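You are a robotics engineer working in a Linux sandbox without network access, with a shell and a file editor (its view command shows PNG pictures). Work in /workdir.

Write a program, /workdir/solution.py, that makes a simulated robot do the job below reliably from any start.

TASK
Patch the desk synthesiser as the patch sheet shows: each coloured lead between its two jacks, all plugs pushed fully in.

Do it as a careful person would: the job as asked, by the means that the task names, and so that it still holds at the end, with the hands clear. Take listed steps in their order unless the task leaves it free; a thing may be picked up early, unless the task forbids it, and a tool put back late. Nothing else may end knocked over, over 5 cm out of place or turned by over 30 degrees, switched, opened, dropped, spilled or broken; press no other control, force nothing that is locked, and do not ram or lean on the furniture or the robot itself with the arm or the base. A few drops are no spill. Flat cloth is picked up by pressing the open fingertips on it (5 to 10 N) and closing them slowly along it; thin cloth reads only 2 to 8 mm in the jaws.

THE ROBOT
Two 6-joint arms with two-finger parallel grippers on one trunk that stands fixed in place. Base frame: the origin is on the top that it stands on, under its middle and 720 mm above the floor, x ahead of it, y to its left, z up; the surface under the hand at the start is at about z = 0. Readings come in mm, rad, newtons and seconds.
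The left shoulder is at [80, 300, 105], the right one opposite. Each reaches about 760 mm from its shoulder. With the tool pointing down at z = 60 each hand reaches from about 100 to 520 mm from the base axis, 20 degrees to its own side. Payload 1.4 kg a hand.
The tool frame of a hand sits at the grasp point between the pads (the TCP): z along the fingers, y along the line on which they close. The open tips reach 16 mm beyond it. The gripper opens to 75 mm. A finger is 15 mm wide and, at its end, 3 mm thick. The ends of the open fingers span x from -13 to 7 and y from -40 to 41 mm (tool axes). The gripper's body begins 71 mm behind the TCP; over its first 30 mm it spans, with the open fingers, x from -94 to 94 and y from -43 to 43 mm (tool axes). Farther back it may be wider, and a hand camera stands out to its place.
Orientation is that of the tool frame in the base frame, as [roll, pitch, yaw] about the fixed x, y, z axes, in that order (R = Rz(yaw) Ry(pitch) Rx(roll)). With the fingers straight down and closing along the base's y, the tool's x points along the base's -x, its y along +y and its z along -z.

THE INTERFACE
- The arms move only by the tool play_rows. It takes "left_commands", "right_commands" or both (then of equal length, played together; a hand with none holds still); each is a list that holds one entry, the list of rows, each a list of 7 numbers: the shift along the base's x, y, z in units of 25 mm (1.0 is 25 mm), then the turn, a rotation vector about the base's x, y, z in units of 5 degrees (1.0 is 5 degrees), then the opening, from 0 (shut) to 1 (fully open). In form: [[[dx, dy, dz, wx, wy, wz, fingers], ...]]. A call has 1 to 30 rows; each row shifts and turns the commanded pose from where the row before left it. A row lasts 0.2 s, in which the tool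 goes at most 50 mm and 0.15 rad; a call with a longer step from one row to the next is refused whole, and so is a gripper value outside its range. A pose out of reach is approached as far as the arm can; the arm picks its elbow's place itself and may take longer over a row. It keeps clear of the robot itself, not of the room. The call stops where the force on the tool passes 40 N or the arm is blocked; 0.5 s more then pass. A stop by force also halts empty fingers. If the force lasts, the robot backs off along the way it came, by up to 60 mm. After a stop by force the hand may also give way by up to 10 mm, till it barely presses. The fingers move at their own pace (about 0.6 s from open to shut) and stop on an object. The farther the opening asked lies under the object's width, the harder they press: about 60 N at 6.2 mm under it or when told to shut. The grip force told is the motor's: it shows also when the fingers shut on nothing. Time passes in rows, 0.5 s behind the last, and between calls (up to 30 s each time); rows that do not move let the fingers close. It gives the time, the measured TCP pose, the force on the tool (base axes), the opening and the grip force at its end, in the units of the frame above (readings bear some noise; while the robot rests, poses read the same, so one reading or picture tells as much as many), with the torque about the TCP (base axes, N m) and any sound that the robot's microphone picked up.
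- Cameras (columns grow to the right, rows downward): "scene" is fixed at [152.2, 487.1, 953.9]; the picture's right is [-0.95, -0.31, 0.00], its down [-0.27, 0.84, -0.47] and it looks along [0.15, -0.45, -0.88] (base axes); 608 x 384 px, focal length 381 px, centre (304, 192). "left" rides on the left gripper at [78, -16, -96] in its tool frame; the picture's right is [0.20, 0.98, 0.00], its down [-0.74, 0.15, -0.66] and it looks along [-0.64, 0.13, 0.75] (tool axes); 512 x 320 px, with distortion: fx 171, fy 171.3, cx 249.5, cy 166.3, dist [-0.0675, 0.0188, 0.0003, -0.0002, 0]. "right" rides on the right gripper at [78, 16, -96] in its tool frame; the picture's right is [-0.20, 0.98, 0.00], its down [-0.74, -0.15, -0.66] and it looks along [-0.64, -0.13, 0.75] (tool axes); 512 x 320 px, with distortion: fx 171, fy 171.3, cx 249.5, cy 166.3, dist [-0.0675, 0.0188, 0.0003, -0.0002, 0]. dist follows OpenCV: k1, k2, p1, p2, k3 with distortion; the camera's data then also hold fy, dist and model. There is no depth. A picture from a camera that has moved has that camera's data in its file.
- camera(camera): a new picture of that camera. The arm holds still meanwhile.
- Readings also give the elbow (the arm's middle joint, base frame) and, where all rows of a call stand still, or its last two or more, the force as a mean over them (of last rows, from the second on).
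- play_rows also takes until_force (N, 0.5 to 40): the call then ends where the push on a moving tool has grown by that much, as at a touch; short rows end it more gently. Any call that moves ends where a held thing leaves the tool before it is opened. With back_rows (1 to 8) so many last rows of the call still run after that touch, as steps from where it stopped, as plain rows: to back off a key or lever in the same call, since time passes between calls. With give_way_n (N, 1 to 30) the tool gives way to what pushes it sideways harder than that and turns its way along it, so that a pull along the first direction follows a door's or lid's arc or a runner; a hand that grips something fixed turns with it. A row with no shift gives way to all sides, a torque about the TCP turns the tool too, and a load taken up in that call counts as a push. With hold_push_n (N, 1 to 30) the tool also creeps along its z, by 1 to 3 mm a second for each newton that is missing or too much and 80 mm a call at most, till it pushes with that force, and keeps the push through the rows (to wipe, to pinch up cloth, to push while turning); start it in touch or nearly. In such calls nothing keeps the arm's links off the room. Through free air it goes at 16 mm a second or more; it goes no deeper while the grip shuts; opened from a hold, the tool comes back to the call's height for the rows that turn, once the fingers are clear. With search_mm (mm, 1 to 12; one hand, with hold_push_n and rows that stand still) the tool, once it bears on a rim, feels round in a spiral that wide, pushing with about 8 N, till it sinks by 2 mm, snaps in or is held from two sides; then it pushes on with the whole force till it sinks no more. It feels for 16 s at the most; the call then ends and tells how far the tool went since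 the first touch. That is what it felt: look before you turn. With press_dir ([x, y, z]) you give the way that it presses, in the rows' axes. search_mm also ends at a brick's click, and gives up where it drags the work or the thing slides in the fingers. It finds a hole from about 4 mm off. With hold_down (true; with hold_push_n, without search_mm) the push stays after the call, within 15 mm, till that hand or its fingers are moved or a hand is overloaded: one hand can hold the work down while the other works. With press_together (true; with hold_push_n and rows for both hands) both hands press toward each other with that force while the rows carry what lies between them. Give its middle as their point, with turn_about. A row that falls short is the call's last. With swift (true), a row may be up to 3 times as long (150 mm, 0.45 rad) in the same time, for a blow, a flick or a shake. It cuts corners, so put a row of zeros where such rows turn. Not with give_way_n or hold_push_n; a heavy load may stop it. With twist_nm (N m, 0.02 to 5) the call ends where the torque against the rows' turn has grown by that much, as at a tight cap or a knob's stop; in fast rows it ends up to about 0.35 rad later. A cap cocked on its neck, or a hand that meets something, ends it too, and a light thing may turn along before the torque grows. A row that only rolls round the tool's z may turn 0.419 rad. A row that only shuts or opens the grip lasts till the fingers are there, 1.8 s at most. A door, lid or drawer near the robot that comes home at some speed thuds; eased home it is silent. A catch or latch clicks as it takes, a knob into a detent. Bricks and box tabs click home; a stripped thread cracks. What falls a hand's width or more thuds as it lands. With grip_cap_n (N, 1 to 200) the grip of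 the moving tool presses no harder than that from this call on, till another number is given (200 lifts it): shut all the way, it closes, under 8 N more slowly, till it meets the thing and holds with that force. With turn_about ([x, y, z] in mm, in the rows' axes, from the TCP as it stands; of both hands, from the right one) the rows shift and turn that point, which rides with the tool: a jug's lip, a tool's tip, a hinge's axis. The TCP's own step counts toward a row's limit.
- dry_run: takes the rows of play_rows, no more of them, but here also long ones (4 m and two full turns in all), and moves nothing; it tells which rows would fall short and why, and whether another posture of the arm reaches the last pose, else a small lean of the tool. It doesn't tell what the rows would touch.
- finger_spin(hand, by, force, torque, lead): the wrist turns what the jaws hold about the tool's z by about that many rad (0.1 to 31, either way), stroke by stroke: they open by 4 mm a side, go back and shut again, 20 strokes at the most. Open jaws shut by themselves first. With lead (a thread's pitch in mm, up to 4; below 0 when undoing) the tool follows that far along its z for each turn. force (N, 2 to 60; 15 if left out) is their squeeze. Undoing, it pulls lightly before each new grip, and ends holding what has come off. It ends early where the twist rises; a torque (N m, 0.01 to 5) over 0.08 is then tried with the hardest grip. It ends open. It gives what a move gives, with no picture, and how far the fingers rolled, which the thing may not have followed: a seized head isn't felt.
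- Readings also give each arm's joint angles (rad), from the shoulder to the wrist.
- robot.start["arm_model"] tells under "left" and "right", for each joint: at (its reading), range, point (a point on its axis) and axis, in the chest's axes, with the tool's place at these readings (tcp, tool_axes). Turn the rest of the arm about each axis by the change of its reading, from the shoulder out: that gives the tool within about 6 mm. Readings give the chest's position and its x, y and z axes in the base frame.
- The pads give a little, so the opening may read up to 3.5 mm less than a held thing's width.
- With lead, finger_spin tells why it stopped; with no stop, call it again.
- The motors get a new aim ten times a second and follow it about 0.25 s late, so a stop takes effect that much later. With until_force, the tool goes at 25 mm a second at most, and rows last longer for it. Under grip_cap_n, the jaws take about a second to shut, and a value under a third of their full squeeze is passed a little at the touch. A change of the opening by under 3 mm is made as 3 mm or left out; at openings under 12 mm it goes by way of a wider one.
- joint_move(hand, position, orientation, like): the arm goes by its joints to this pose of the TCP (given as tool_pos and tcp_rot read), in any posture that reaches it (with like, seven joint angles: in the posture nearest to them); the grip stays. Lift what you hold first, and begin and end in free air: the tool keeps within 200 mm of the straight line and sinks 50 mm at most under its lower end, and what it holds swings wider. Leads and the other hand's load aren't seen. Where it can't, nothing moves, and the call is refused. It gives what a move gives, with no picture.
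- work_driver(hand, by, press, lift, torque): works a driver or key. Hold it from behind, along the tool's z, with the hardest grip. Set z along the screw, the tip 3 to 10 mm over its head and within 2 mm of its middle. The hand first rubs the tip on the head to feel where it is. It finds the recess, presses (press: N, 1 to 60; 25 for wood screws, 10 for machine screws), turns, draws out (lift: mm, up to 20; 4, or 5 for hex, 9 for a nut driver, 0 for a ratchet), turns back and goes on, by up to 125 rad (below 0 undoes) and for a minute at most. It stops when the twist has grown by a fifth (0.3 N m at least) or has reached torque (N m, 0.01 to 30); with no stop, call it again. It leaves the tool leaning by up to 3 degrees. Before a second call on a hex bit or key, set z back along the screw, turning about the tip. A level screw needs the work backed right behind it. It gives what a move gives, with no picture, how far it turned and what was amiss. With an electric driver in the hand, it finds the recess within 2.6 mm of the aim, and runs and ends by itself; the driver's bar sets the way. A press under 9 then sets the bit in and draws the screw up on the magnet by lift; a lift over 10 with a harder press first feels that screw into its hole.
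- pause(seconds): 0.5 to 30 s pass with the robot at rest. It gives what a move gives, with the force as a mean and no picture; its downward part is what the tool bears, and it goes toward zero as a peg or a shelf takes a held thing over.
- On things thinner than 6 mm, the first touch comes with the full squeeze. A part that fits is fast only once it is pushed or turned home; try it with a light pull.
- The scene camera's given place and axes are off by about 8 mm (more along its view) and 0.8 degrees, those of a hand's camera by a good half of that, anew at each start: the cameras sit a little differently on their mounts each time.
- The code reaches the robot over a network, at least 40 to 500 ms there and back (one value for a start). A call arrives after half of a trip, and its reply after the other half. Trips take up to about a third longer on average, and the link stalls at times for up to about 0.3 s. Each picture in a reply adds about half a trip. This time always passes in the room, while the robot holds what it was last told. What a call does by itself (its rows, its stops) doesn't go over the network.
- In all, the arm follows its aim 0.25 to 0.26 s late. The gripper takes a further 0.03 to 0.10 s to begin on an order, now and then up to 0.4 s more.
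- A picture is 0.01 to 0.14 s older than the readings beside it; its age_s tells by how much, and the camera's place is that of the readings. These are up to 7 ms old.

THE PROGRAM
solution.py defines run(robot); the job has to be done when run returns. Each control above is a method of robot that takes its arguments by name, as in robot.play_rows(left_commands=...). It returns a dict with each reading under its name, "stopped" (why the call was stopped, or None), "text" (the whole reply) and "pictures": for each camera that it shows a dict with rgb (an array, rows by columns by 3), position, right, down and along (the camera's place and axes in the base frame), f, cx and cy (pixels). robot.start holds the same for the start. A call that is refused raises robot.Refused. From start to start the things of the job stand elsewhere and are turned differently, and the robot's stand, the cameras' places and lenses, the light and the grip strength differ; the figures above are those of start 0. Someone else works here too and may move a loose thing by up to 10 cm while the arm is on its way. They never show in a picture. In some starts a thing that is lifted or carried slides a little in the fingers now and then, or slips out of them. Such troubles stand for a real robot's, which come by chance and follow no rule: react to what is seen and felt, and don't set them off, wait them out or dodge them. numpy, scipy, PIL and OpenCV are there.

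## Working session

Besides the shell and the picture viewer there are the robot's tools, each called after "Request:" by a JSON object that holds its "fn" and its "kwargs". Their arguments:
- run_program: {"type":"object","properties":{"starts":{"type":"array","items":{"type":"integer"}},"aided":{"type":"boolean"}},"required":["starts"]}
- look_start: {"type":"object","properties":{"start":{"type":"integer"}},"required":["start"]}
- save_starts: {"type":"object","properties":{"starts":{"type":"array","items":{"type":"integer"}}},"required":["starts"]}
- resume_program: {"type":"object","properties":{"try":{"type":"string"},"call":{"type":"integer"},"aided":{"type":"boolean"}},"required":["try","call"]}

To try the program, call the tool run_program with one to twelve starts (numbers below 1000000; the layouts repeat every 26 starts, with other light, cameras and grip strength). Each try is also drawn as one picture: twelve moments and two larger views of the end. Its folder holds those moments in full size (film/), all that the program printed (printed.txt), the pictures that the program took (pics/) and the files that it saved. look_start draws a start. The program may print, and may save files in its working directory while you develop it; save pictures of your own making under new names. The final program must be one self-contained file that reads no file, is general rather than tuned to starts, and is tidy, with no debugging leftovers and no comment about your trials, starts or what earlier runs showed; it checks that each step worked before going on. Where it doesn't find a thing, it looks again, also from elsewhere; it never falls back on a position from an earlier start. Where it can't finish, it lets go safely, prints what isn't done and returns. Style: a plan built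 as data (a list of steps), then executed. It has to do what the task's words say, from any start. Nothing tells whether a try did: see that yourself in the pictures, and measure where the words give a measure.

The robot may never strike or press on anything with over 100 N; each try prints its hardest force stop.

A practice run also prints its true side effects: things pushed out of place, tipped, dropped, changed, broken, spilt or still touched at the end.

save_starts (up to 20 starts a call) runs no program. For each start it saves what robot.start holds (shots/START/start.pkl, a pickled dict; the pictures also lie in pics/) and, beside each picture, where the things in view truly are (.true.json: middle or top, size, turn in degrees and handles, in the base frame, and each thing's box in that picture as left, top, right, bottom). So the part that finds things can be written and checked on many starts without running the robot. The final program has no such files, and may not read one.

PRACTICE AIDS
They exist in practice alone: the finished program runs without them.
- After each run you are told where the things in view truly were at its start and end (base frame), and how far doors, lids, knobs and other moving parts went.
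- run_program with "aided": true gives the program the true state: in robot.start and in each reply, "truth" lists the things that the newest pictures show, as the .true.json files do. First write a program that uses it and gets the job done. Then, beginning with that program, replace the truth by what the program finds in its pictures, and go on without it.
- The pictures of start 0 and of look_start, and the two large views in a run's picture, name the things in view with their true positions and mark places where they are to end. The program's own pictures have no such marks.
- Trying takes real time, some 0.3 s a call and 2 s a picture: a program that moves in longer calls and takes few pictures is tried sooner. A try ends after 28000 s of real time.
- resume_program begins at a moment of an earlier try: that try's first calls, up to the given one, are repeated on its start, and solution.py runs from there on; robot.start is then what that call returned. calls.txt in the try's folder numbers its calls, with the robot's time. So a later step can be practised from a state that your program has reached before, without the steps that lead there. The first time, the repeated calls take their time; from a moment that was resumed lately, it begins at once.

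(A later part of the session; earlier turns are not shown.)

```bash
cd /workdir && cat src/00_head.py src/10_geometry.py src/60_arm.py
```

```text
"""Patches the desk synthesiser as its patch sheet shows."""

import math
from collections import Counter, namedtuple
from functools import lru_cache
from itertools import product

import cv2
import numpy as np
from PIL import Image, ImageDraw, ImageFont
from scipy import ndimage
from scipy.optimize import least_squares, minimize
from scipy.spatial.transform import Rotation
# ---------------------------------------------------------------- geometry

def pose(rotation=None, position=(0, 0, 0)):
    """A rigid placement as a 4 x 4 matrix."""
    matrix = np.eye(4)
    if rotation is not None:
        matrix[:3, :3] = rotation
    matrix[:3, 3] = position
    return matrix


def nudge(twist):
    """The placement of a shift (mm) and a rotation vector (rad)."""
    return pose(cv2.Rodrigues(np.array(twist[3:], float))[0], twist[:3])


def twist_of(matrix):
    return np.r_[matrix[:3, 3], Rotation.from_matrix(matrix[:3, :3]).as_rotvec()]


def turn_between(first, second):
    """The rotation vector, in the outer frame, that turns one placement into the other."""
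    return cv2.Rodrigues(second[:3, :3] @ first[:3, :3].T)[0].ravel()


def inverse(matrix):
    return pose(matrix[:3, :3].T, -matrix[:3, :3].T @ matrix[:3, 3])


def carry(matrix, points):
    return np.asarray(points, float) @ matrix[:3, :3].T + matrix[:3, 3]


def unit(vector):
    return np.asarray(vector, float) / np.linalg.norm(vector, axis=-1, keepdims=True)


def apart(first, second):
    return float(np.linalg.norm(first[:3, 3] - second[:3, 3]))


def about_z(degrees):
    return Rotation.from_euler("z", degrees, degrees=True).as_matrix()


def wrap(degrees):
    return (degrees + 180) % 360 - 180


def heading_of(direction):
    return math.degrees(math.atan2(direction[1], direction[0]))


def hand_axes(heading, lean, roll=0):
    """Tool axes: fingers down, their tips leaning toward the heading, rolled about it (degrees)."""
    turn = Rotation.from_euler("ZXY", [heading, roll, -lean], degrees=True)
    return turn.as_matrix() @ np.diag([-1.0, 1.0, -1.0])


def hand_pose(x, y, z, heading, lean, roll=0):
    return pose(hand_axes(heading, lean, roll), (x, y, z))


def moved(matrix, shift):
    return pose(None, shift) @ matrix


def at_height(matrix, z):
    return moved(matrix, (0, 0, z - matrix[2, 3]))


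def on_desk(matrix):
    return pose(about_z(heading_of(matrix[:3, 0])), (*matrix[:2, 3], 0))


class View:
    """A picture with its lens. Points are given in the camera's own frame."""

    def __init__(self, picture):
        self.rgb = np.ascontiguousarray(picture["rgb"], np.uint8)
        self.size = np.array(self.rgb.shape[1::-1])
        self.focal = np.array([picture["f"], picture.get("fy", picture["f"])], float)
        self.centre = np.array([picture["cx"], picture["cy"]], float)
        self.dist = np.array(picture.get("dist", np.zeros(5)), float)
        axes = np.column_stack([picture["right"], picture["down"], picture["along"]])
        self.told = pose(Rotation.from_matrix(axes).as_matrix(), picture["position"])
        self.log_grey = np.log(cv2.cvtColor(self.rgb, cv2.COLOR_RGB2GRAY).astype(np.float32) + 8)

    def project(self, points):
        depth = np.maximum(points[..., 2], 1.0)
        x, y = np.clip(points[..., 0] / depth, -4, 4), np.clip(points[..., 1] / depth, -4, 4)
        k1, k2, p1, p2, k3 = self.dist
        r = x * x + y * y
        gain = 1 + r * (k1 + r * (k2 + r * k3))
        bent = np.stack([x * gain + 2 * p1 * x * y + p2 * (r + 2 * x * x),
                         y * gain + p1 * (r + 2 * y * y) + 2 * p2 * x * y], -1)
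        return bent * self.focal + self.centre

    def rays(self, pixels):
        lens = np.array([[self.focal[0], 0, self.centre[0]], [0, self.focal[1], self.centre[1]], [0, 0, 1]])
        flat = cv2.undistortPointsIter(np.asarray(pixels, float).reshape(-1, 1, 2), lens, self.dist, None, None,
                                       (cv2.TERM_CRITERIA_COUNT, 20, 0)).reshape(-1, 2)
        return unit(np.column_stack([flat, np.ones(len(flat))]))

    def inside(self, pixels, margin=1):
        return np.all((pixels >= margin) & (pixels <= self.size - 1 - margin), -1)

    def sample(self, image, points):
        """The image's values at a grid of points, and which of the points it shows."""
        pixels = self.project(points).astype(np.float32)
        values = cv2.remap(image, pixels, None, cv2.INTER_LINEAR, borderMode=cv2.BORDER_REPLICATE)
        return values, self.inside(pixels) & (points[..., 2] > 1)


def blur(image, sigma):
    return cv2.GaussianBlur(image, (0, 0), sigma)


def ramp(values, low, high):
    return np.clip((values - low) / (high - low), 0, 1)
# ---------------------------------------------------------------- moving an arm

class Trouble(Exception):
    """A step did not work."""


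# What the readings may be off by (mm, rad).
ERROR_SPREAD = np.r_[0.012, 0.015, 0.015, 0.05, 0.05, 0.05,  # each joint's zero
                     [0.004] * 3, [0.01] * 3,                # its sag per N m
                     4, 4, 7, [0.008] * 3,                   # the camera's place on the hand
                     10, 4, 3, 0.008, 0.015, 0.001,          # the arm's foot
                     3, 2, 3]                                # the hand's place on the wrist

Sighting = namedtuple("Sighting", "view joints camera")


class Arm:
    """One arm with its hand and camera. Poses are true poses, as far as the calibration knows them."""

    def __init__(self, robot, side):
        start = robot.start
        self.robot, self.side = robot, side
        self.outward = 1 if side == "left" else -1
        self.chain = Chain(start["arm_model"][side], pose(np.array(start["chest axes"]).T, start["chest position"]))
        self.errors = np.zeros(len(ERROR_SPREAD))
        self.tips, self.fits = [], []
        self.take(start)
        self.aim, self.slack = self.reading, np.eye(4)
        self.fingers = min(self.opening, FULL_OPENING)
        self.told_mount = inverse(self.reading) @ View(start["pictures"][side]).told

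    def take(self, reply):
        side = self.side
        self.reading = pose(Rotation.from_euler("xyz", reply[f"{side}_tcp_rot"]).as_matrix(), reply[f"{side}_tool_pos"])
        self.joints = self.joints_at(self.reading, np.array(reply[f"{side}_joint angles"])[self.chain.used])
        self.opening, self.clock = reply[f"{side}_opening"], reply["clock"]
        self.force = np.array(reply[f"{side}_wrist_force"], float)

    def joints_at(self, reading, guess):
        joints = self.chain.solve(reading, guess)
        return guess if joints is None else joints

    def joint_errors(self, joints):
        return self.errors[:6] + self.errors[6:12] * self.chain.weight(joints)

    def true_pose(self, joints):
        return self.foot @ self.chain.forward(joints + self.joint_errors(joints)) @ pose(None, self.errors[24:])

    @property
    def foot(self):
        return pose(None, self.chain.points[0]) @ nudge(self.errors[18:24]) @ pose(None, -self.chain.points[0])

    @property
    def mount(self):
        return self.told_mount @ nudge(self.errors[12:18])

    @property
    def holds_plug(self):
        return 9 < self.opening < 13

    @property
    def tool(self):
        return self.true_pose(self.joints)

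    def joints_for(self, goal):
        """The joint readings at which the tool truly has the given pose, or None."""
        guess = self.chain.rest.copy()
        bearing = heading_of(carry(goal, (0, 0, -130)) - self.chain.points[0])
        guess[0], guess[5] = math.radians(-bearing), math.radians(wrap(bearing + 90 - heading_of(goal[:3, 1])))
        joints = self.chain.solve(inverse(self.foot) @ goal @ pose(None, -self.errors[24:]), guess)
        return None if joints is None else joints - self.joint_errors(joints - self.joint_errors(joints))

    def reaches(self, *goals):
        """Whether the poses leave room in the joints, and between the camera and the arm's own foot or the trunk."""
        for goal in goals:
            camera, shoulder = carry(goal @ self.told_mount, (0, 0, 0)), self.chain.points[0]
            at_foot = camera[2] < shoulder[2] + 135 and math.dist(camera[:2], shoulder[:2]) < 104
            if at_foot or math.hypot(*camera[:2]) < 110 or self.chain.room(self.joints_for(goal)) < 0.1:
                return False
        return True

    def reading_for(self, goal):
        joints = self.joints_for(goal)
        if self.chain.room(joints) < 0:
            raise Trouble(f"the {self.side} hand can't reach {np.round(goal[:3, 3])}")
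        return self.chain.forward(joints)

    def play(self, aims):
        """Leads the commanded pose through the given ones, a row each. Gives the sounds heard."""
        heard = ""
        for first in range(0, len(aims), 30):
            path = [self.aim] + aims[first:first + 30]
            rows = [[*((aim[:3, 3] - last[:3, 3]) / 25).tolist(), *(np.degrees(turn_between(last, aim)) / 5).tolist(),
                     float(self.fingers / FULL_OPENING)] for last, aim in zip(path, path[1:])]
            try:
                reply = self.robot.play_rows(**{f"{self.side}_commands": [rows]})
            except self.robot.Refused as refusal:
                raise Trouble(f"a move of the {self.side} arm was refused: {refusal}") from refusal
            self.take(reply)
            stop = reply["stopped"] or next((key for key in reply if "out of reach" in key), None)
            if stop:
                self.aim = self.reading
                raise Trouble(f"the {self.side} arm was stopped: {stop}")
            self.aim = path[-1]
            heard += str(reply.get("heard") or "")
        return heard

    def lead_through(self, aims, step):
        """Plays straight stretches from aim to aim, at the given length (mm) a row."""
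        path = [self.aim]
        for aim in aims:
            last = path[-1]
            shift, turn = aim[:3, 3] - last[:3, 3], turn_between(last, aim)
            count = max(1, math.ceil(np.linalg.norm(shift) / step), math.ceil(np.linalg.norm(turn) / 0.12))
            path += [pose(cv2.Rodrigues(turn * part)[0] @ last[:3, :3], last[:3, 3] + shift * part)
                     for part in np.arange(1, count + 1) / count]
        return self.play(path[1:] + path[-1:] * 2)

    def travel(self, *goals, step=35):
        """Goes through free air by way of the given poses. Wide turns go the way round that the joints allow."""
        aims, joints = [self.aim], self.joints
        for goal in goals:
            aim, joints, before = self.reading_for(goal), self.joints_for(goal), joints
            if np.linalg.norm(turn_between(aims[-1], aim)) > 1.2:
                aims.append(pose(self.chain.forward((before + joints) / 2)[:3, :3], (aims[-1] + aim)[:3, 3] / 2))
            aims.append(aim)
        self.lead_through(aims[1:], step)
        if apart(self.aim, self.reading) > 22:
            self.relax()
            raise Trouble(f"the {self.side} arm fell short of {np.round(goals[-1][:3, 3])}")

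    def relax(self):
        """Takes the command back to where the hand is, so that it presses on nothing."""
        if apart(self.aim, self.reading) > 15:
            self.lead_through([self.reading], 10)
        if apart(self.aim, self.reading) > 15:
            self.aim = self.reading

    def shift(self, goal, step=8):
        """Moves the command by what the tool lacks to the goal."""
        self.lead_through([self.reading_for(goal) @ inverse(self.reading) @ self.aim], step)

    def pressing(self, goal, force, at):
        """The command, beyond the goal, at which the soft joints rest at the goal and put a force through a point."""
        joints = self.joints_for(goal)
        if joints is None:
            raise Trouble(f"the {self.side} hand can't press there")
        return self.chain.forward(joints + self.chain.torques(joints, force, at) / JOINT_STIFFNESS) @ self.slack

    def note_slack(self):
        """Remembers how far the hand rests from its command, so that pressing starts without a jump."""
        self.slack = inverse(self.reading) @ self.aim

    def grip(self, opening):
        self.fingers = opening
        self.play([self.aim] * 2)

    def look(self):
        view = View(self.robot.camera(camera=self.side)["pictures"][self.side])
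        return Sighting(view, self.joints, self.tool @ self.mount)


def calibrate(arms, panel):
    """Fits the arms' errors to their views of the panel and of their fingertips.

    Gives the panel's pose and the largest misfit of a view (in units of its expected scatter).
    """
    scatter = np.diag(np.repeat([0.7, 0.004], 3) ** 2)
    views = [(arm, joints, inverse(fit.camera),
              np.linalg.inv(np.linalg.cholesky(np.linalg.inv(fit.information + np.eye(6) * 1e-4) + scatter)))
             for arm in arms for joints, fit in arm.fits]
    spread = np.r_[100, 100, 0.3, np.tile(ERROR_SPREAD, len(arms))]

    def placed(values):
        return panel @ nudge([values[0], values[1], 0, 0, 0, values[2]])

    def misfit(scaled):
        values = scaled * spread
        for arm, errors in zip(arms, np.split(values[3:], len(arms))):
            arm.errors = errors
        to_panel = inverse(placed(values))
        parts = [whiten @ twist_of(seen @ to_panel @ arm.true_pose(joints) @ arm.mount)
                 for arm, joints, seen, whiten in views]
        for arm in arms:
            for view, point, pixel in arm.tips:
                off = (view.project(carry(inverse(arm.mount), point)) - pixel) / 0.4
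                parts.append(off / (1 + off @ off / 9) ** 0.4)
        return np.concatenate(parts + [scaled])

    best = least_squares(misfit, np.r_[0, 0, 0, np.concatenate([arm.errors for arm in arms])] / spread,
                         method="lm", ftol=1e-3).x
    worst = np.linalg.norm(misfit(best)[:6 * len(views)].reshape(-1, 6), axis=1).max(initial=0)
    return placed(best * spread), worst
```

```bash
cd /workdir && cat src/70_bench.py src/75_insertion.py src/90_run.py
```

```text
# ---------------------------------------------------------------- getting to know the bench

def hand_points(opening):
    """Points on and between the fingers, on the gripper's body and on the camera (tool frame)."""
    fingers = [(x, side * (opening / 2 + 3 + 9 * part), 16 - 76 * part) for part in np.linspace(0, 1, 7)
               for x in np.linspace(-4 - 46 * part, 7 + 20 * part, 3) for side in (1, 0, -1)]
    body = [(x, y, z) for x in (-70, -20, 30) for y in (-43, 0, 43) for z in (-64, -105)]
    camera = [(x, y, -100) for x in (60, 92) for y in (-26, 0, 26)]
    return np.array(fingers + body + camera)


def box_distance(points, low, high):
    beyond = np.maximum(np.array(low) - points, points - np.array(high))
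    return np.linalg.norm(np.maximum(beyond, 0), axis=-1) + np.minimum(beyond.max(-1), 0)


def way_aside(arm):
    return [hand_pose(x, arm.outward * y, z, arm.outward * heading, 35)
            for x, y, z, heading in ((320, 330, 200, 0), (280, 470, 260, 40), (170, 550, 300, 70))]


class Bench:
    """The two arms, where the synthesiser and the sheet stand, and what the sheet asks for."""

    def __init__(self, robot):
        self.arms = [Arm(robot, side) for side in ("left", "right")]
        self.panel = pose(None, (335, 0, 0))
        self.sheet = None
        self.patch = {}
        self.seated = {}    # jack: the colour thought to be in it
        self.high_views = []
        self.busy = None

    def case_distance(self, points):
        return box_distance(carry(inverse(self.panel), points), (-2, -CASE_HALF_WIDTH, -50),
                            (CASE_DEPTH, CASE_HALF_WIDTH, CASE_HEIGHT))

    def clearance(self, tool, opening):
        """How far (mm) the hand stays from the synthesiser, the plugs in it and the sheet."""
        points = carry(tool, hand_points(opening))
        sheet = usual_sheet(self.panel) if self.sheet is None else self.sheet
        gaps = [self.case_distance(points), box_distance(carry(inverse(sheet), points), (-5, -215, -220), (150, 215, 115))]
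        gaps += [box_distance(carry(inverse(self.panel), points) - jack_point(jack), (-35, -5, -50), (0, 5, 6))
                 for jack in self.seated]
        return float(np.min(gaps))

    def rise(self, arm, height):
        """Lifts the hand. It turns and draws toward the middle of its reach only as far as the joints need."""
        tool = arm.tool
        if tool[2, 3] < height - 10:
            heading = heading_of(tool[:3, 1]) - 90
            turned = [at_height(tool, height)] + [hand_pose(*tool[:2, 3], height, heading * part, 28) for part in (1, 0.5, 0)]
            inward = unit((340 - tool[0, 3], arm.outward * 300 - tool[1, 3], 0))
            choices = [moved(choice, pull * inward) for pull in (0, 20, 50, 120) for choice in turned]
            arm.travel(next((choice for choice in choices if arm.reaches(choice)), choices[-1]))

    def park(self, arm):
        """Swings an arm aside, so far that the other hand has room beside its foot."""
        if apart(arm.tool, way_aside(arm)[-1]) > 40:
            self.rise(arm, 130)
            arm.travel(*way_aside(arm))

    def use(self, arm):
        """Gets the other arm out of the way, and this one out of its parking place."""
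        self.park(next(other for other in self.arms if other is not arm))
        if apart(arm.tool, way_aside(arm)[-1]) < 40:
            arm.travel(*way_aside(arm)[-2::-1])
        self.busy = arm

    def measure_fingers(self, arm):
        """Looks at the fingertips against the wall, which tells how the camera sits on the hand."""
        self.use(arm)
        for opening, y, z, heading in ((75, 260, 290, -5), (45, 190, 290, -10), (75, 300, 330, 0), (60, 200, 340, 10)):
            arm.fingers = opening
            arm.travel(hand_pose(390, arm.outward * y, z, arm.outward * heading, 76))
            sighting = arm.look()
            note('tips',opening=arm.opening)
            self.high_views.append((arm, sighting))
            for side in (1, -1):
                pixel = find_fingertip(sighting.view, arm.told_mount, side, arm.opening)
                if pixel is not None:
                    arm.tips.append((sighting.view, fingertip(side, arm.opening), pixel))
            if len(arm.tips) >= 4:
                return
        raise Trouble(f"the {arm.side} fingertips don't show")

    def find_panel(self, arm):
        """Searches for the panel from well above and before it. Gives the sighting and the fit."""
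        for x, y, heading in ((240, 110, 0), (220, 20, 0), (270, 170, -15), (190, 110, 0)):
            arm.travel(hand_pose(x, arm.outward * y, 140, arm.outward * heading, 45))
            sighting = arm.look()
            fit = search_print(PANEL, sighting.view, sighting.camera, self.panel, 120, 20, 9)
            if fit:
                return sighting, fit
        raise Trouble("the synthesiser's panel wasn't found")

    def measure_arm(self, arm):
        """Looks at the panel from several sides and learns from that how the arm's readings are off."""
        self.use(arm)
        arm.fingers, arm.fits, out = 30, [], arm.outward
        sighting, fit = self.find_panel(arm)
        views = [(-60, out * 150, 90, 0, 28), (-70, out * 220, 110, -out * 30, 28), (-70, out * 60, 110, out * 22, 22),
                 (-60, -out * 30, 80, 0, 35), (-100, out * 100, 110, 0, 40), (-50, out * 90, 120, -out * 15, 30)]
        while True:
            if fit:
                arm.fits.append((sighting.joints, fit))
                note('cal',fit=tuple(fit))
                self.panel, misfit = calibrate(self.arms, self.panel)
                dbg(arm.side,'cal',fit.support,misfit,twist_of(self.panel)*[1,1,1,57.3,57.3,57.3])
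                if misfit > 7:
                    raise Trouble("the views of the panel disagree")
            goals = [self.panel @ hand_pose(*view) for view in views]
            usable = [index for index, goal in enumerate(goals) if arm.reaches(goal)]
            if len(arm.fits) == 5 or not usable:
                break
            arm.travel(goals[usable[0]])
            del views[usable[0]]
            sighting = arm.look()
            fit = search_print(PANEL, sighting.view, sighting.camera, self.panel, 16, 4, 3)
        if len(arm.fits) < 3:
            raise Trouble(f"the {arm.side} camera saw the panel too seldom")

    def read_sheet(self):
        """Reads the diagram from the views taken so far, then from more places until they agree."""
        readings = []
        places = [(arm, hand_pose(x, arm.outward * y, z, -arm.outward * heading, 70))
                  for x, y, z, heading in ((20, 150, 290, 12), (0, 30, 300, 0), (60, 240, 300, 30), (-50, 100, 250, 5))
                  for arm in self.arms]
        views = list(self.high_views)
        while views or places:
            if views:
                arm, sighting = views.pop(0)
            else:
                arm, place = places.pop(0)
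                if not arm.reaches(self.panel @ place):
                    continue
                self.use(arm)
                self.rise(arm, 150)
                arm.travel(self.panel @ place)
                sighting = arm.look()
            camera = arm.true_pose(sighting.joints) @ arm.mount
            if self.sheet is None:
                fit = search_print(SHEET, sighting.view, camera, usual_sheet(self.panel), 130, 12, 0)
            else:
                fit = search_print(SHEET, sighting.view, camera, self.sheet, 12, 0, 0)
            self.sheet = camera @ inverse(fit.camera) if fit else None
            if fit:
                readings.append(read_diagram(sighting.view, fit.camera))
                dbg('sheet',fit.support,''.join((x or '?')[0] for x in readings[-1]))
                self.patch = agreed_patch(readings)
                if self.patch:
                    return
        raise Trouble("the patch sheet couldn't be read")

    def sight_panel(self, arm):
        """A picture and the panel's pose as this hand sees it from here. Follows a synthesiser that was moved."""
        sighting = arm.look()
        for reach, turn, least_support in ((5, 0, 0.28), (25, 8, 0.28), (120, 20, 0.3), (5, 0, 0.15)):
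            fit = search_print(PANEL, sighting.view, sighting.camera, self.panel, reach, turn, 0, least_support)
            if fit:
                seen = sighting.camera @ inverse(fit.camera)
                note('panel',fit=tuple(fit),camera=sighting.camera)
                if fit.support<0.33 or reach>5: dbg('panel weak',fit.support,reach)
                if apart(seen, self.panel) > 10 or np.linalg.norm(turn_between(seen, self.panel)) > 0.05:
                    dbg('panel moved',twist_of(inverse(self.panel)@seen),fit.support)
                    self.panel = on_desk(seen)
                return sighting, seen
        raise Trouble("the panel doesn't show")
# ---------------------------------------------------------------- a held plug at its jack

PIN_LENGTH, STAND_OFF = 14.0, 12.0
LIGHT_PUSH, LAST_PUSH = 9.0, 13.0
FLEX = 0.3  # mm per N by which the hand gives way unread


def jack_place(jack, depth, roll=0, aside=(0, 0)):
    """The place, in the panel frame, of a plug whose tip is so deep in a jack."""
    return nudge([*(jack_point(jack) + (depth - PLUG_TIP, *aside)), math.radians(roll), 0, 0])


def likeliest_hole(misses):
    """Where to aim next (mm to the left and up), given where the tip was aimed and came to rest in each miss."""
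    steps = np.arange(-7, 7.1, 0.5)
    spots = np.stack(np.meshgrid(steps, steps, indexing="ij"), -1)
    odds = (1 + np.sum((spots / (1.4, 2.2)) ** 2, -1)) ** -2
    for miss in misses:
        for spot, doubt in zip(miss, (0.4, 0.08)):
            odds *= doubt + (1 - doubt) * ramp(np.linalg.norm(spots - spot, axis=-1), 1.2, 2.4)
    return spots[np.unravel_index(blur(odds, 2.4).argmax(), odds.shape)]


class Insertion:
    """Aims and pushes a held plug. Depths are those of the pin's tip, counted from the panel's face."""

    def __init__(self, arm, held, jack, roll, panel):
        self.arm, self.held, self.jack, self.roll, self.panel = arm, held, jack, roll, panel
        self.aside = np.zeros(2)
        self.force = 0

    def tip(self, panel=None):
        to_panel = inverse(self.panel if panel is None else panel)
        return carry(to_panel @ self.arm.tool @ self.held, (PLUG_TIP, 0, 0)) - jack_point(self.jack)

    def goal(self, depth):
        return self.panel @ jack_place(self.jack, depth, self.roll, self.aside) @ inverse(self.held)

    def clear_of(self, tool):
        """The hand's pose with the open fingers drawn off the plug."""
        return moved(tool, (self.panel @ jack_place(self.jack, 0, self.roll))[:3, :3] @ (-6, 0, 25))

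    def press(self, *stages, downward=0.0):
        """Goes through stages of depth (mm) and push (N), a share of it downward. Tells whether a snap was heard."""
        mouth, way = carry(self.panel, jack_point(self.jack)), self.panel[:3, :3] @ (1, 0, -downward)
        self.force = stages[-1][1]
        heard = self.arm.lead_through([self.arm.pressing(self.goal(depth), force * way, mouth) for depth, force in stages], 10)
        dbg('press',np.array(max(stages,key=lambda s:abs(s[1]))),self.tip(),self.arm.force,heard)
        return "snap" in heard

    def poke(self, aside):
        """Steers the pin to the panel in short steps, then pushes. Tells whether it snapped home."""
        self.aside = aside
        for depth in (-9, -6, -3, 0.5, 1.5, 1.5):
            if depth < 1 or np.linalg.norm(self.tip()[1:] - aside) > 1.2:
                self.arm.shift(self.goal(depth))
                dbg('aimed',depth,aside,self.tip())
        self.arm.note_slack()
        return self.press((4, 2), (9, 11), *[(15, 16)] * 3, (12, LIGHT_PUSH))

    def push(self, force):
        depth = self.tip()[0]
        return self.press(*[(depth + 2, force)] * 3, (depth, LIGHT_PUSH), downward=0.2)

    def push_home(self, *forces, snapped=False):
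        """Pushes harder and harder until the plug snaps or the synthesiser gives way; after a snap, on to the stop."""
        for force in forces:
            if not snapped and self.tip()[0] < PIN_LENGTH + FLEX * LIGHT_PUSH + 6:
                snapped = self.push(force)
        if snapped:
            self.push(LAST_PUSH)
        return snapped

    def pull_out(self):
        """Pulls harder and harder until the plug is out. Tells whether it came."""
        for force in (8, 12, 16):
            depth = self.tip()[0]
            self.press(*[(depth - 4, -force)] * 2, (depth - 4, -4))
            if self.tip()[0] < 3:
                self.press((-STAND_OFF, 0))
                return True
        return False

    def ease(self, *depths):
        """Takes the force off without moving the plug, then draws back to the given depths."""
        self.press((self.tip()[0] - FLEX * self.force, 0), *((depth, 0) for depth in depths))

    def meet_panel(self, panel):
        """Corrects the plug's place in the fingers along the line of sight, knowing that its tip is on the panel."""
        sight = self.held[:3, 3] - self.arm.mount[:3, 3]
        inward = (inverse(panel) @ self.arm.tool)[0, :3]
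        self.held = moved(self.held, -(self.tip(panel)[0] + 0.5) * sight / (inward @ sight))
# ---------------------------------------------------------------- the plan

Step = namedtuple("Step", "name action arguments")


def preparing_plan(job):
    plan = [Step(f"park the {arm.side} arm", job.park, (arm,)) for arm in job.arms]
    for arm in job.arms:
        plan += [Step(f"measure the {arm.side} fingers", job.measure_fingers, (arm,)),
                 Step(f"measure the {arm.side} arm", job.measure_arm, (arm,))]
    return plan + [Step("read the sheet", job.read_sheet, ()), Step("look over the desk", job.survey, ())]


def patching_plan(job):
    """A step for each plug that isn't home yet."""
    return [Step(f"{colour} lead into {JACK_NAMES[jack]}", job.connect, (colour, jack))
            for colour, jack in job.connections()]


def attempt(job, step, tries=3):
    """Carries out a step, letting go and beginning anew after a trouble. Tells whether it worked."""
    for count in range(tries):
        try:
            dbg('STEP',step.name)
            if job.troubled:
                job.let_go()
            step.action(*step.arguments)
            return True
        except Trouble as trouble:
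            print(f"{step.name}: {trouble}")
            job.troubled = True
    return False


def run(robot):
    job = Job(robot)
    undone = next(([step] for step in preparing_plan(job) if not attempt(job, step)), [])
    if not undone:
        for _ in range(3):
            for step in patching_plan(job) + [Step("check all plugs", job.check_all, ())]:
                if not job.late:
                    attempt(job, step)
            undone = patching_plan(job)
            if not undone:
                break
    for arm in job.arms:
        attempt(job, Step(f"clear the {arm.side} hand", job.park, (arm,)))
    print("Not done: " + "; ".join(step.name for step in undone) if undone else "The synthesiser is patched.")
```

```bash
cd /workdir && sed -n 1,330p src/80_job.py
```

```text
# ---------------------------------------------------------------- handling the leads

# For each lean of the fingers (degrees), how far (mm) the plug's middle lies ahead of the TCP.
# The first two keep the fingers off the panel when the plug is home; with the others it is only moved elsewhere.
GRIP_AHEAD = {28: 8.0, 21: 9.5, 12: 3.5, 2: 0.5}
LEAN, INSERTING_LEANS = 28, (28, 21)
GRIP_OPENING, PANEL_OPENING = 28.0, 24.0
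HOVER, CARRY_HEIGHT = 55.0, 105.0
SURE_SCORE = 0.8
POKES = 5
PLUG_ROOM = patch_of(range(-30, 30, 2), range(-22, 23, 2), -4)  # the part of the desk that a plug and the fingers need
CORD_BEND, CORD_SPAN = 150.0, 300.0  # from a plug to the bend of its cord, and to its other plug at the most
CORD_REACH = 420.0                   # from a plug in its jack, along the slack cord, to the other plug at the most
HOME_WITHIN, UNSNAPPED = 2.0, 6.0    # how far (mm) a plug may seem to stand out, and where it rests before the snap
AWKWARD = 7.0                        # the cost of a grasp from which on it may be better to drag the plug by its cord
TIME_LIMIT = 1800.0

Grasp = namedtuple("Grasp", "arm flipped lean roll askew", defaults=(0, 0))
Choice = namedtuple("Choice", "cost plug grasp jack")
Drag = namedtuple("Drag", "cost stretch grasp shift end")


def lowest_tip(tool, opening):
    return carry(tool, [fingertip(side, opening) for side in (1, -1)])[:, 2].min()


def grasp_pose(place, grasp):
    """The hand's pose with its fingertips on the desk, either side of a lying plug."""
    ahead = 0 if grasp.flipped else GRIP_AHEAD[grasp.lean]
    tool = pose(hand_axes(180 * grasp.flipped + grasp.askew, grasp.lean), (-ahead, 0, 0))
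    tool = at_height(tool, -PLUG_RADIUS - lowest_tip(tool, 0))
    tool = place @ nudge([0, 0, 0, math.radians(grasp.roll), 0, 0]) @ tool
    return moved(tool, (0, 0, -lowest_tip(tool, GRIP_OPENING)))


def usual_hold(lean=LEAN):
    """The place of a plug in the tool frame when all has gone as planned."""
    return inverse(grasp_pose(lying(0, 0, 0), Grasp(None, False, lean))) @ lying(0, 0, 0)


def between_fingers(held):
    """A plug's place in the tool frame once the flat pads have lined it up."""
    axis = unit(held[:3, 0] * (1, 0, 1))
    across = np.array([0.0, np.sign(held[1, 1]), 0.0])
    return pose(np.column_stack([axis, across, np.cross(axis, across)]), held[:3, 3] * (1, 0, 1))


def alike(plug, other):
    return apart(plug.place, other.place) < 15 and plug.place[:3, 0] @ other.place[:3, 0] > 0.9


def trailing(place, held_at, shift):
    """Where a lying plug comes to rest when a point of its cord is dragged along the desk."""
    point, span = place[:3, 3], math.dist(place[:3, 3], held_at)
    for hand in held_at + np.outer(np.linspace(0, 1, 9), shift):
        point = hand + min(span, math.dist(point, hand)) * unit(point - hand)
    return lying(*point[:2], heading_of(point - held_at - shift))


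class Job(Bench):
    """Finds the plugs, and takes them to their jacks."""

    def __init__(self, robot):
        super().__init__(robot)
        self.loose = []     # the plugs seen on the desk
        self.tried = []     # places and grasps of earlier picks
        self.poked = {}     # jack: the colour that was last aimed at it
        self.firm = set()   # jacks whose plug snapped, or went no farther
        self.home = {}      # jack: how far its plug seemed to stand out when it was found to be fully in
        self.troubled = False

    @property
    def late(self):
        return max(arm.clock for arm in self.arms) > TIME_LIMIT

    # Finding plugs.

    def viewpoints(self):
        spots = ((-10, 320, 0), (110, 330, 0), (-80, 130, 0), (-90, 300, 35), (-170, 130, 0), (20, 360, 40), (-150, 220, -40))
        for arm in self.arms:
            for x, y, heading in spots:
                for lean, height in ((10, 140), (22, 140), (30, 120)):
                    goal = self.panel @ hand_pose(x, arm.outward * y, height, arm.outward * heading, lean)
                    if arm.reaches(goal) and self.clearance(goal, FULL_OPENING) > 20:
                        yield arm, goal
                        break

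    def is_loose(self, plug, camera):
        """False for what only seems to lie on the desk: a plug in its jack, or something on the case."""
        sight = unit(plug.place[:3, 3] - camera[:3, 3])
        for jack, colour in self.seated.items():
            offset = (self.panel @ jack_place(jack, PIN_LENGTH))[:3, 3] - camera[:3, 3]
            if colour == plug.colour and np.linalg.norm(np.cross(offset, sight)) < 14:
                return False
        return self.case_distance(plug.place[:3, 3]) > 0

    def spot_plugs(self, arm, colours, reach=300):
        """Looks from where the hand is, and updates what is known of the loose plugs."""
        sighting = arm.look()
        found = PlugPicture(sighting.view).find(sighting.camera, colours, arm.tool[:3, 3], reach)
        found = [plug for plug in found if self.is_loose(plug, sighting.camera)]
        note('plugs',found=[tuple(p) for p in found],camera=sighting.camera)
        dbg(arm.side,'sees',*['%s%.2f/%.2f(%d,%d,%d)'%(p.colour[0],p.score,p.clutter,*p.place[:2,3],heading_of(p.place[:3,0])) for p in found])
        for colour in colours:
            fresh = [plug for plug in found if plug.colour == colour and plug.score > SURE_SCORE]
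            older = [plug for plug in self.loose if plug.colour == colour
                     and all(apart(plug.place, other.place) > 20 for other in fresh)]
            count = 2 - list(self.seated.values()).count(colour)
            self.loose = [plug for plug in self.loose if plug.colour != colour] + (fresh + older)[:count]
        return found

    def viewpoints_near(self, place):
        return sorted(self.viewpoints(), key=lambda view: apart(view[1] @ pose(None, (-20, 0, 100)), place))

    def visit(self, arm, goal):
        self.use(arm)
        self.rise(arm, CARRY_HEIGHT)
        arm.fingers = FULL_OPENING
        arm.travel(goal)

    def survey(self):
        """Looks over the desk until both plugs of every colour are known."""
        viewpoints = list(self.viewpoints())
        per_arm = [[view for view in viewpoints if view[0] is arm] for arm in self.arms[::-1]]
        for arm, goal in [view for start in (0, 2) for views in per_arm for view in views[start:start + 2]]:
            if all(sum(plug.colour == colour for plug in self.loose) == 2 for colour in self.patch):
                return
            self.visit(arm, goal)
            self.spot_plugs(arm, self.patch)

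    def promising(self, plugs, colour):
        return [plug for plug in plugs
                if plug.colour == colour and plug.score > SURE_SCORE and len(self.grasps_tried(plug)) < 3]

    def search(self, colour, jack):
        """Looks for loose plugs of the colour, first where one was last seen. Views that agree make one surer."""
        hints = [plug.place for plug in self.loose if plug.colour == colour] or [self.panel @ jack_place(jack, -60)]
        seen = []
        for arm, goal in self.viewpoints_near(hints[0]):
            self.visit(arm, goal)
            seen += [plug._replace(score=plug.score + 0.06 * sum(alike(plug, other) for other in seen))
                     for plug in self.spot_plugs(arm, [colour])]
            if self.promising(seen, colour):
                return self.promising(seen, colour)
        if not seen:
            raise Trouble(f"no {colour} plug was found")
        return seen

    # Choosing how to take a plug.

    def jack_roll(self, arm, jack, lean=LEAN):
        """The least roll with which the hand can put a plug into the jack, or None."""
        for roll in (0, 10, -10, 20, -20, 30, -30):
            goals = [self.panel @ jack_place(jack, depth, roll) @ inverse(usual_hold(lean))
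                     for depth in (-STAND_OFF, PIN_LENGTH + 25)]
            if arm.reaches(*goals, at_height(goals[0], CARRY_HEIGHT)):
                return roll
        return None

    def jack_for(self, arm, jack):
        """Where an arm takes a plug: to its jack, else to a spare one for the other arm to take over, else None."""
        if self.jack_roll(arm, jack) is not None:
            return jack
        taken = set(self.seated).union(*self.patch.values())
        spares = sorted(set(range(len(JACK_NAMES))) - taken, key=lambda spare: abs(spare - jack))
        return next((spare for spare in spares if all(self.jack_roll(other, spare) is not None for other in self.arms)), None)

    def grasp_gap(self, place, grasp):
        """How far (mm) the hand stays from other things in a grasp. Minus infinity rules the grasp out."""
        poses = [moved(grasp_pose(place, grasp), (0, 0, up)) for up in (0, HOVER)]
        gap = min(self.clearance(tool, GRIP_OPENING) for tool in poses)
        return gap if gap > 3 and grasp.arm.reaches(*poses) else -math.inf

    def crowding(self, place, grasp):
        return min(self.grasp_gap(place, grasp) - 12, 0) ** 2 / 36

    def grasps_tried(self, plug):
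        return [grasp for place, grasp in self.tried if apart(place, plug.place) < 15]

    def choose(self, plugs, jack, limit=math.inf):
        """The plug and the grasp that promise the least trouble.

        The plug nearer to the case goes first, since the cord would drag it against the case.
        """
        best = Choice(limit, None, None, None)
        inner = min(plugs, key=lambda plug: self.case_distance(plug.place[:3, 3]))
        for arm, lean in product(self.arms, GRIP_AHEAD):
            target = self.jack_for(arm, jack) if lean in INSERTING_LEANS else None
            jack_roll = None if target is None else self.jack_roll(arm, target, lean)
            for plug, flipped, roll in product(plugs, (False, True), (0, 12, -12, 24, -24)):
                grasp, earlier = Grasp(arm, flipped, lean, roll), self.grasps_tried(plug)
                inserts = jack_roll is not None and not flipped
                cost = (10 * plug.clutter + 20 * max(SURE_SCORE - plug.score, 0) + 2 * len(earlier) + earlier.count(grasp)
                        + 0.6 * (plug is not inner) + (roll / 18) ** 2 + 2 * flipped + (LEAN - lean) / 20
                        - arm.outward * plug.place[1, 3] / 1000
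                        + (abs(jack_roll) / 25 + 3 * (target != jack) + 0.5 * (lean != LEAN) if inserts else 4))
                if cost < best.cost:
                    cost += self.crowding(plug.place, grasp)
                    if cost < best.cost:
                        best = Choice(cost, plug, grasp, target if inserts else None)
        return best

    # Picking up and laying down.

    def hover(self, place, grasp):
        """Brings the open hand above a place, ready for a grasp."""
        arm, goal = grasp.arm, moved(grasp_pose(place, grasp), (0, 0, HOVER))
        self.tried.append((place, grasp))
        self.use(arm)
        self.rise(arm, CARRY_HEIGHT)
        arm.fingers = GRIP_OPENING
        arm.travel(*[each for each in (at_height(goal, CARRY_HEIGHT), goal) if arm.reaches(each)])

    def touch_down(self, arm, goal):
        """Lowers the hand until the desk stops it."""
        arm.shift(moved(goal, (0, 0, 9)))
        if arm.tool[2, 3] - goal[2, 3] < 22:
            arm.note_slack()
            for deeper in (7, 12):
                arm.lead_through([arm.reading_for(moved(goal, (0, 0, -deeper))) @ arm.slack], 5)
                if arm.tool[2, 3] - goal[2, 3] + deeper > 4:
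                    break
        dbg('touch',lowest_tip(arm.tool,arm.opening),arm.force)
        if lowest_tip(arm.tool, arm.opening) > 8:
            raise Trouble(f"something is in the {arm.side} fingers' way")

    def close_on(self, place, grasp):
        """Sets the fingertips on the desk either side of a place and closes them. Gives the desk's height there."""
        arm, goal = grasp.arm, grasp_pose(place, grasp)
        self.touch_down(arm, goal)
        if np.any(np.abs((arm.tool[:3, 3] - goal[:3, 3]) @ place[:3, :2]) > (3, 4)):
            arm.shift(moved(arm.tool, (0, 0, 10)))
            self.touch_down(arm, goal)
        desk = np.clip(lowest_tip(arm.tool, arm.opening), -2, 2)
        dbg('down',(arm.tool[:3, 3] - goal[:3, 3]) @ place[:3, :3],desk)
        if abs(grasp.roll) > 15:  # the lower fingertip leaves the desk as it closes
            arm.grip(17)
            arm.lead_through([moved(arm.aim, (0, 0, -4))], 5)
        arm.grip(0)
        return desk

    def forget(self, plug):
        """Drops a plug from those known to lie on the desk. The lead's other plug may have moved with it."""
        self.loose = [other._replace(score=0) if other.colour == plug.colour else other for other in self.loose
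                      if other.colour != plug.colour or apart(other.place, plug.place) > 15]

    def pick(self, plug, grasp):
        """Takes a plug off the desk. Gives its place in the tool frame, or None if it doesn't lie as thought."""
        arm = grasp.arm
        self.hover(plug.place, grasp)
        near = next((other for other in self.spot_plugs(arm, [plug.colour], 130) if alike(plug, other)), None)
        if near is None:
            self.loose = [other for other in self.loose if apart(other.place, plug.place) > 15]
        if near is None or self.grasp_gap(near.place, grasp) < 0:
            return None
        sight = near.place[:3, 3] - (arm.tool @ arm.mount)[:3, 3]
        height = self.close_on(near.place, grasp) + 1  # the closing pads lift the plug a little
        self.forget(near)
        if not arm.holds_plug:
            raise Trouble(f"the fingers closed to {arm.opening} mm, not on the {plug.colour} plug")
        return between_fingers(inverse(arm.tool) @ moved(near.place, sight * height / sight[2]))

    def choose_stretch(self, arm, plug, stretches):
        """The stretch of a plug's cord that an arm grips best, with the grasp."""
        best = Choice(math.inf, None, None, None)
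        for stretch, flipped, lean, askew in product(stretches, (False, True), GRIP_AHEAD, (0, 35, -35)):
            grasp = Grasp(arm, flipped, lean, 0, askew)
            cost = (8 * stretch.clutter + apart(stretch.place, plug.place) / 80 + lean / 30 + abs(askew) / 35
                    + len(self.grasps_tried(stretch)))
            if cost < best.cost:
                cost += self.crowding(stretch.place, grasp)
                if cost < best.cost:
                    best = Choice(cost, stretch, grasp, None)
        return best

    def plan_drag(self, plug, jack, picture, camera, limit):
        """Where to grip a plug's cord and which way to drag it, so that the plug ends where it is easy to take."""
        best, tether = Drag(limit, None, None, None, None), self.tether(plug.colour)
        grips = [self.choose_stretch(arm, plug, picture.cord_of(plug, camera)) for arm in self.arms]
        for (cost, stretch, grasp, _), length, turn in product([grip for grip in grips if grip.cost < limit],
                                                               (50, 85, 120), (0, 30, -30, 60, -60, 90, -90)):
            shift = -length * about_z(turn) @ stretch.place[:3, 0]
            tool = moved(grasp_pose(stretch.place, grasp), shift)
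            end = trailing(plug.place, stretch.place[:3, 3], shift)
            slack = tether is None or math.dist(tool[:3, 3], tether) + apart(tool, end) < CORD_REACH
            if (slack and apart(end, plug.place) > 30 and self.clearance(tool, GRIP_OPENING) > 10
                    and grasp.arm.reaches(tool, moved(tool, (0, 0, HOVER)))):
                cost += 1 + length / 100 + abs(turn) / 90 + max(60 - self.case_distance(end[:3, 3]), 0) / 20
                clutter = picture.cords(camera, carry(end, PLUG_ROOM)).mean()
                choice = self.choose([Plug(plug.colour, end, 1, clutter)], jack, best.cost - cost)
                if choice.plug:
                    best = Drag(cost + choice.cost, stretch, grasp, shift, end)
        return best

    def drag(self, plug, jack, limit):
        """Drags an awkward plug into the open by its cord, if that costs less than the limit. Tells whether it did."""
        self.tried.append((plug.place, None))
        for arm, goal in self.viewpoints_near(plug.place @ pose(None, (-80, 0, 0)))[:4]:
            self.visit(arm, goal)
            sighting = arm.look()
            _, stretch, grasp, shift, end = self.plan_drag(plug, jack, PlugPicture(sighting.view), sighting.camera, limit)
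            if stretch:
                break
        else:
            return False
        arm = grasp.arm
        dbg('drag',plug.colour,stretch.place[:2,3],heading_of(stretch.place[:3,0]),arm.side,grasp[1:],shift,end[:2,3],heading_of(end[:3,0]))
        self.hover(stretch.place, grasp)
        sighting = arm.look()
        stretch = PlugPicture(sighting.view).stretch_behind(plug.colour, sighting.camera,
                                                            stretch.place @ pose(None, (CORD_STEP, 0, 0)), 10)
        if stretch.score < 0.5 or self.grasp_gap(stretch.place, grasp) < 0:
            raise Trouble(f"the {plug.colour} cord doesn't lie as thought")
        self.close_on(stretch.place, grasp)
        dbg('cord held',arm.opening)
        start = moved(arm.tool, (0, 0, 12))
        arm.travel(start, moved(start, shift), step=12)
        arm.grip(GRIP_OPENING)
        arm.travel(moved(start, shift + (0, 0, HOVER - 12)), step=15)
        self.forget(plug)
        self.loose.insert(0, Plug(plug.colour, end, 0, 0))
        return True

    def tether(self, colour):
        """Where the cord leaves the colour's other plug, if that is in a jack. Else None."""
        return next((carry(self.panel, jack_point(jack) - (50, 0, 0))
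                     for jack, other in self.seated.items() if other == colour), None)

    def carry_by(self, arm, colour, route, step):
        """Carries a plug by way of those poses that the arm reaches, and to the last one in any case."""
```

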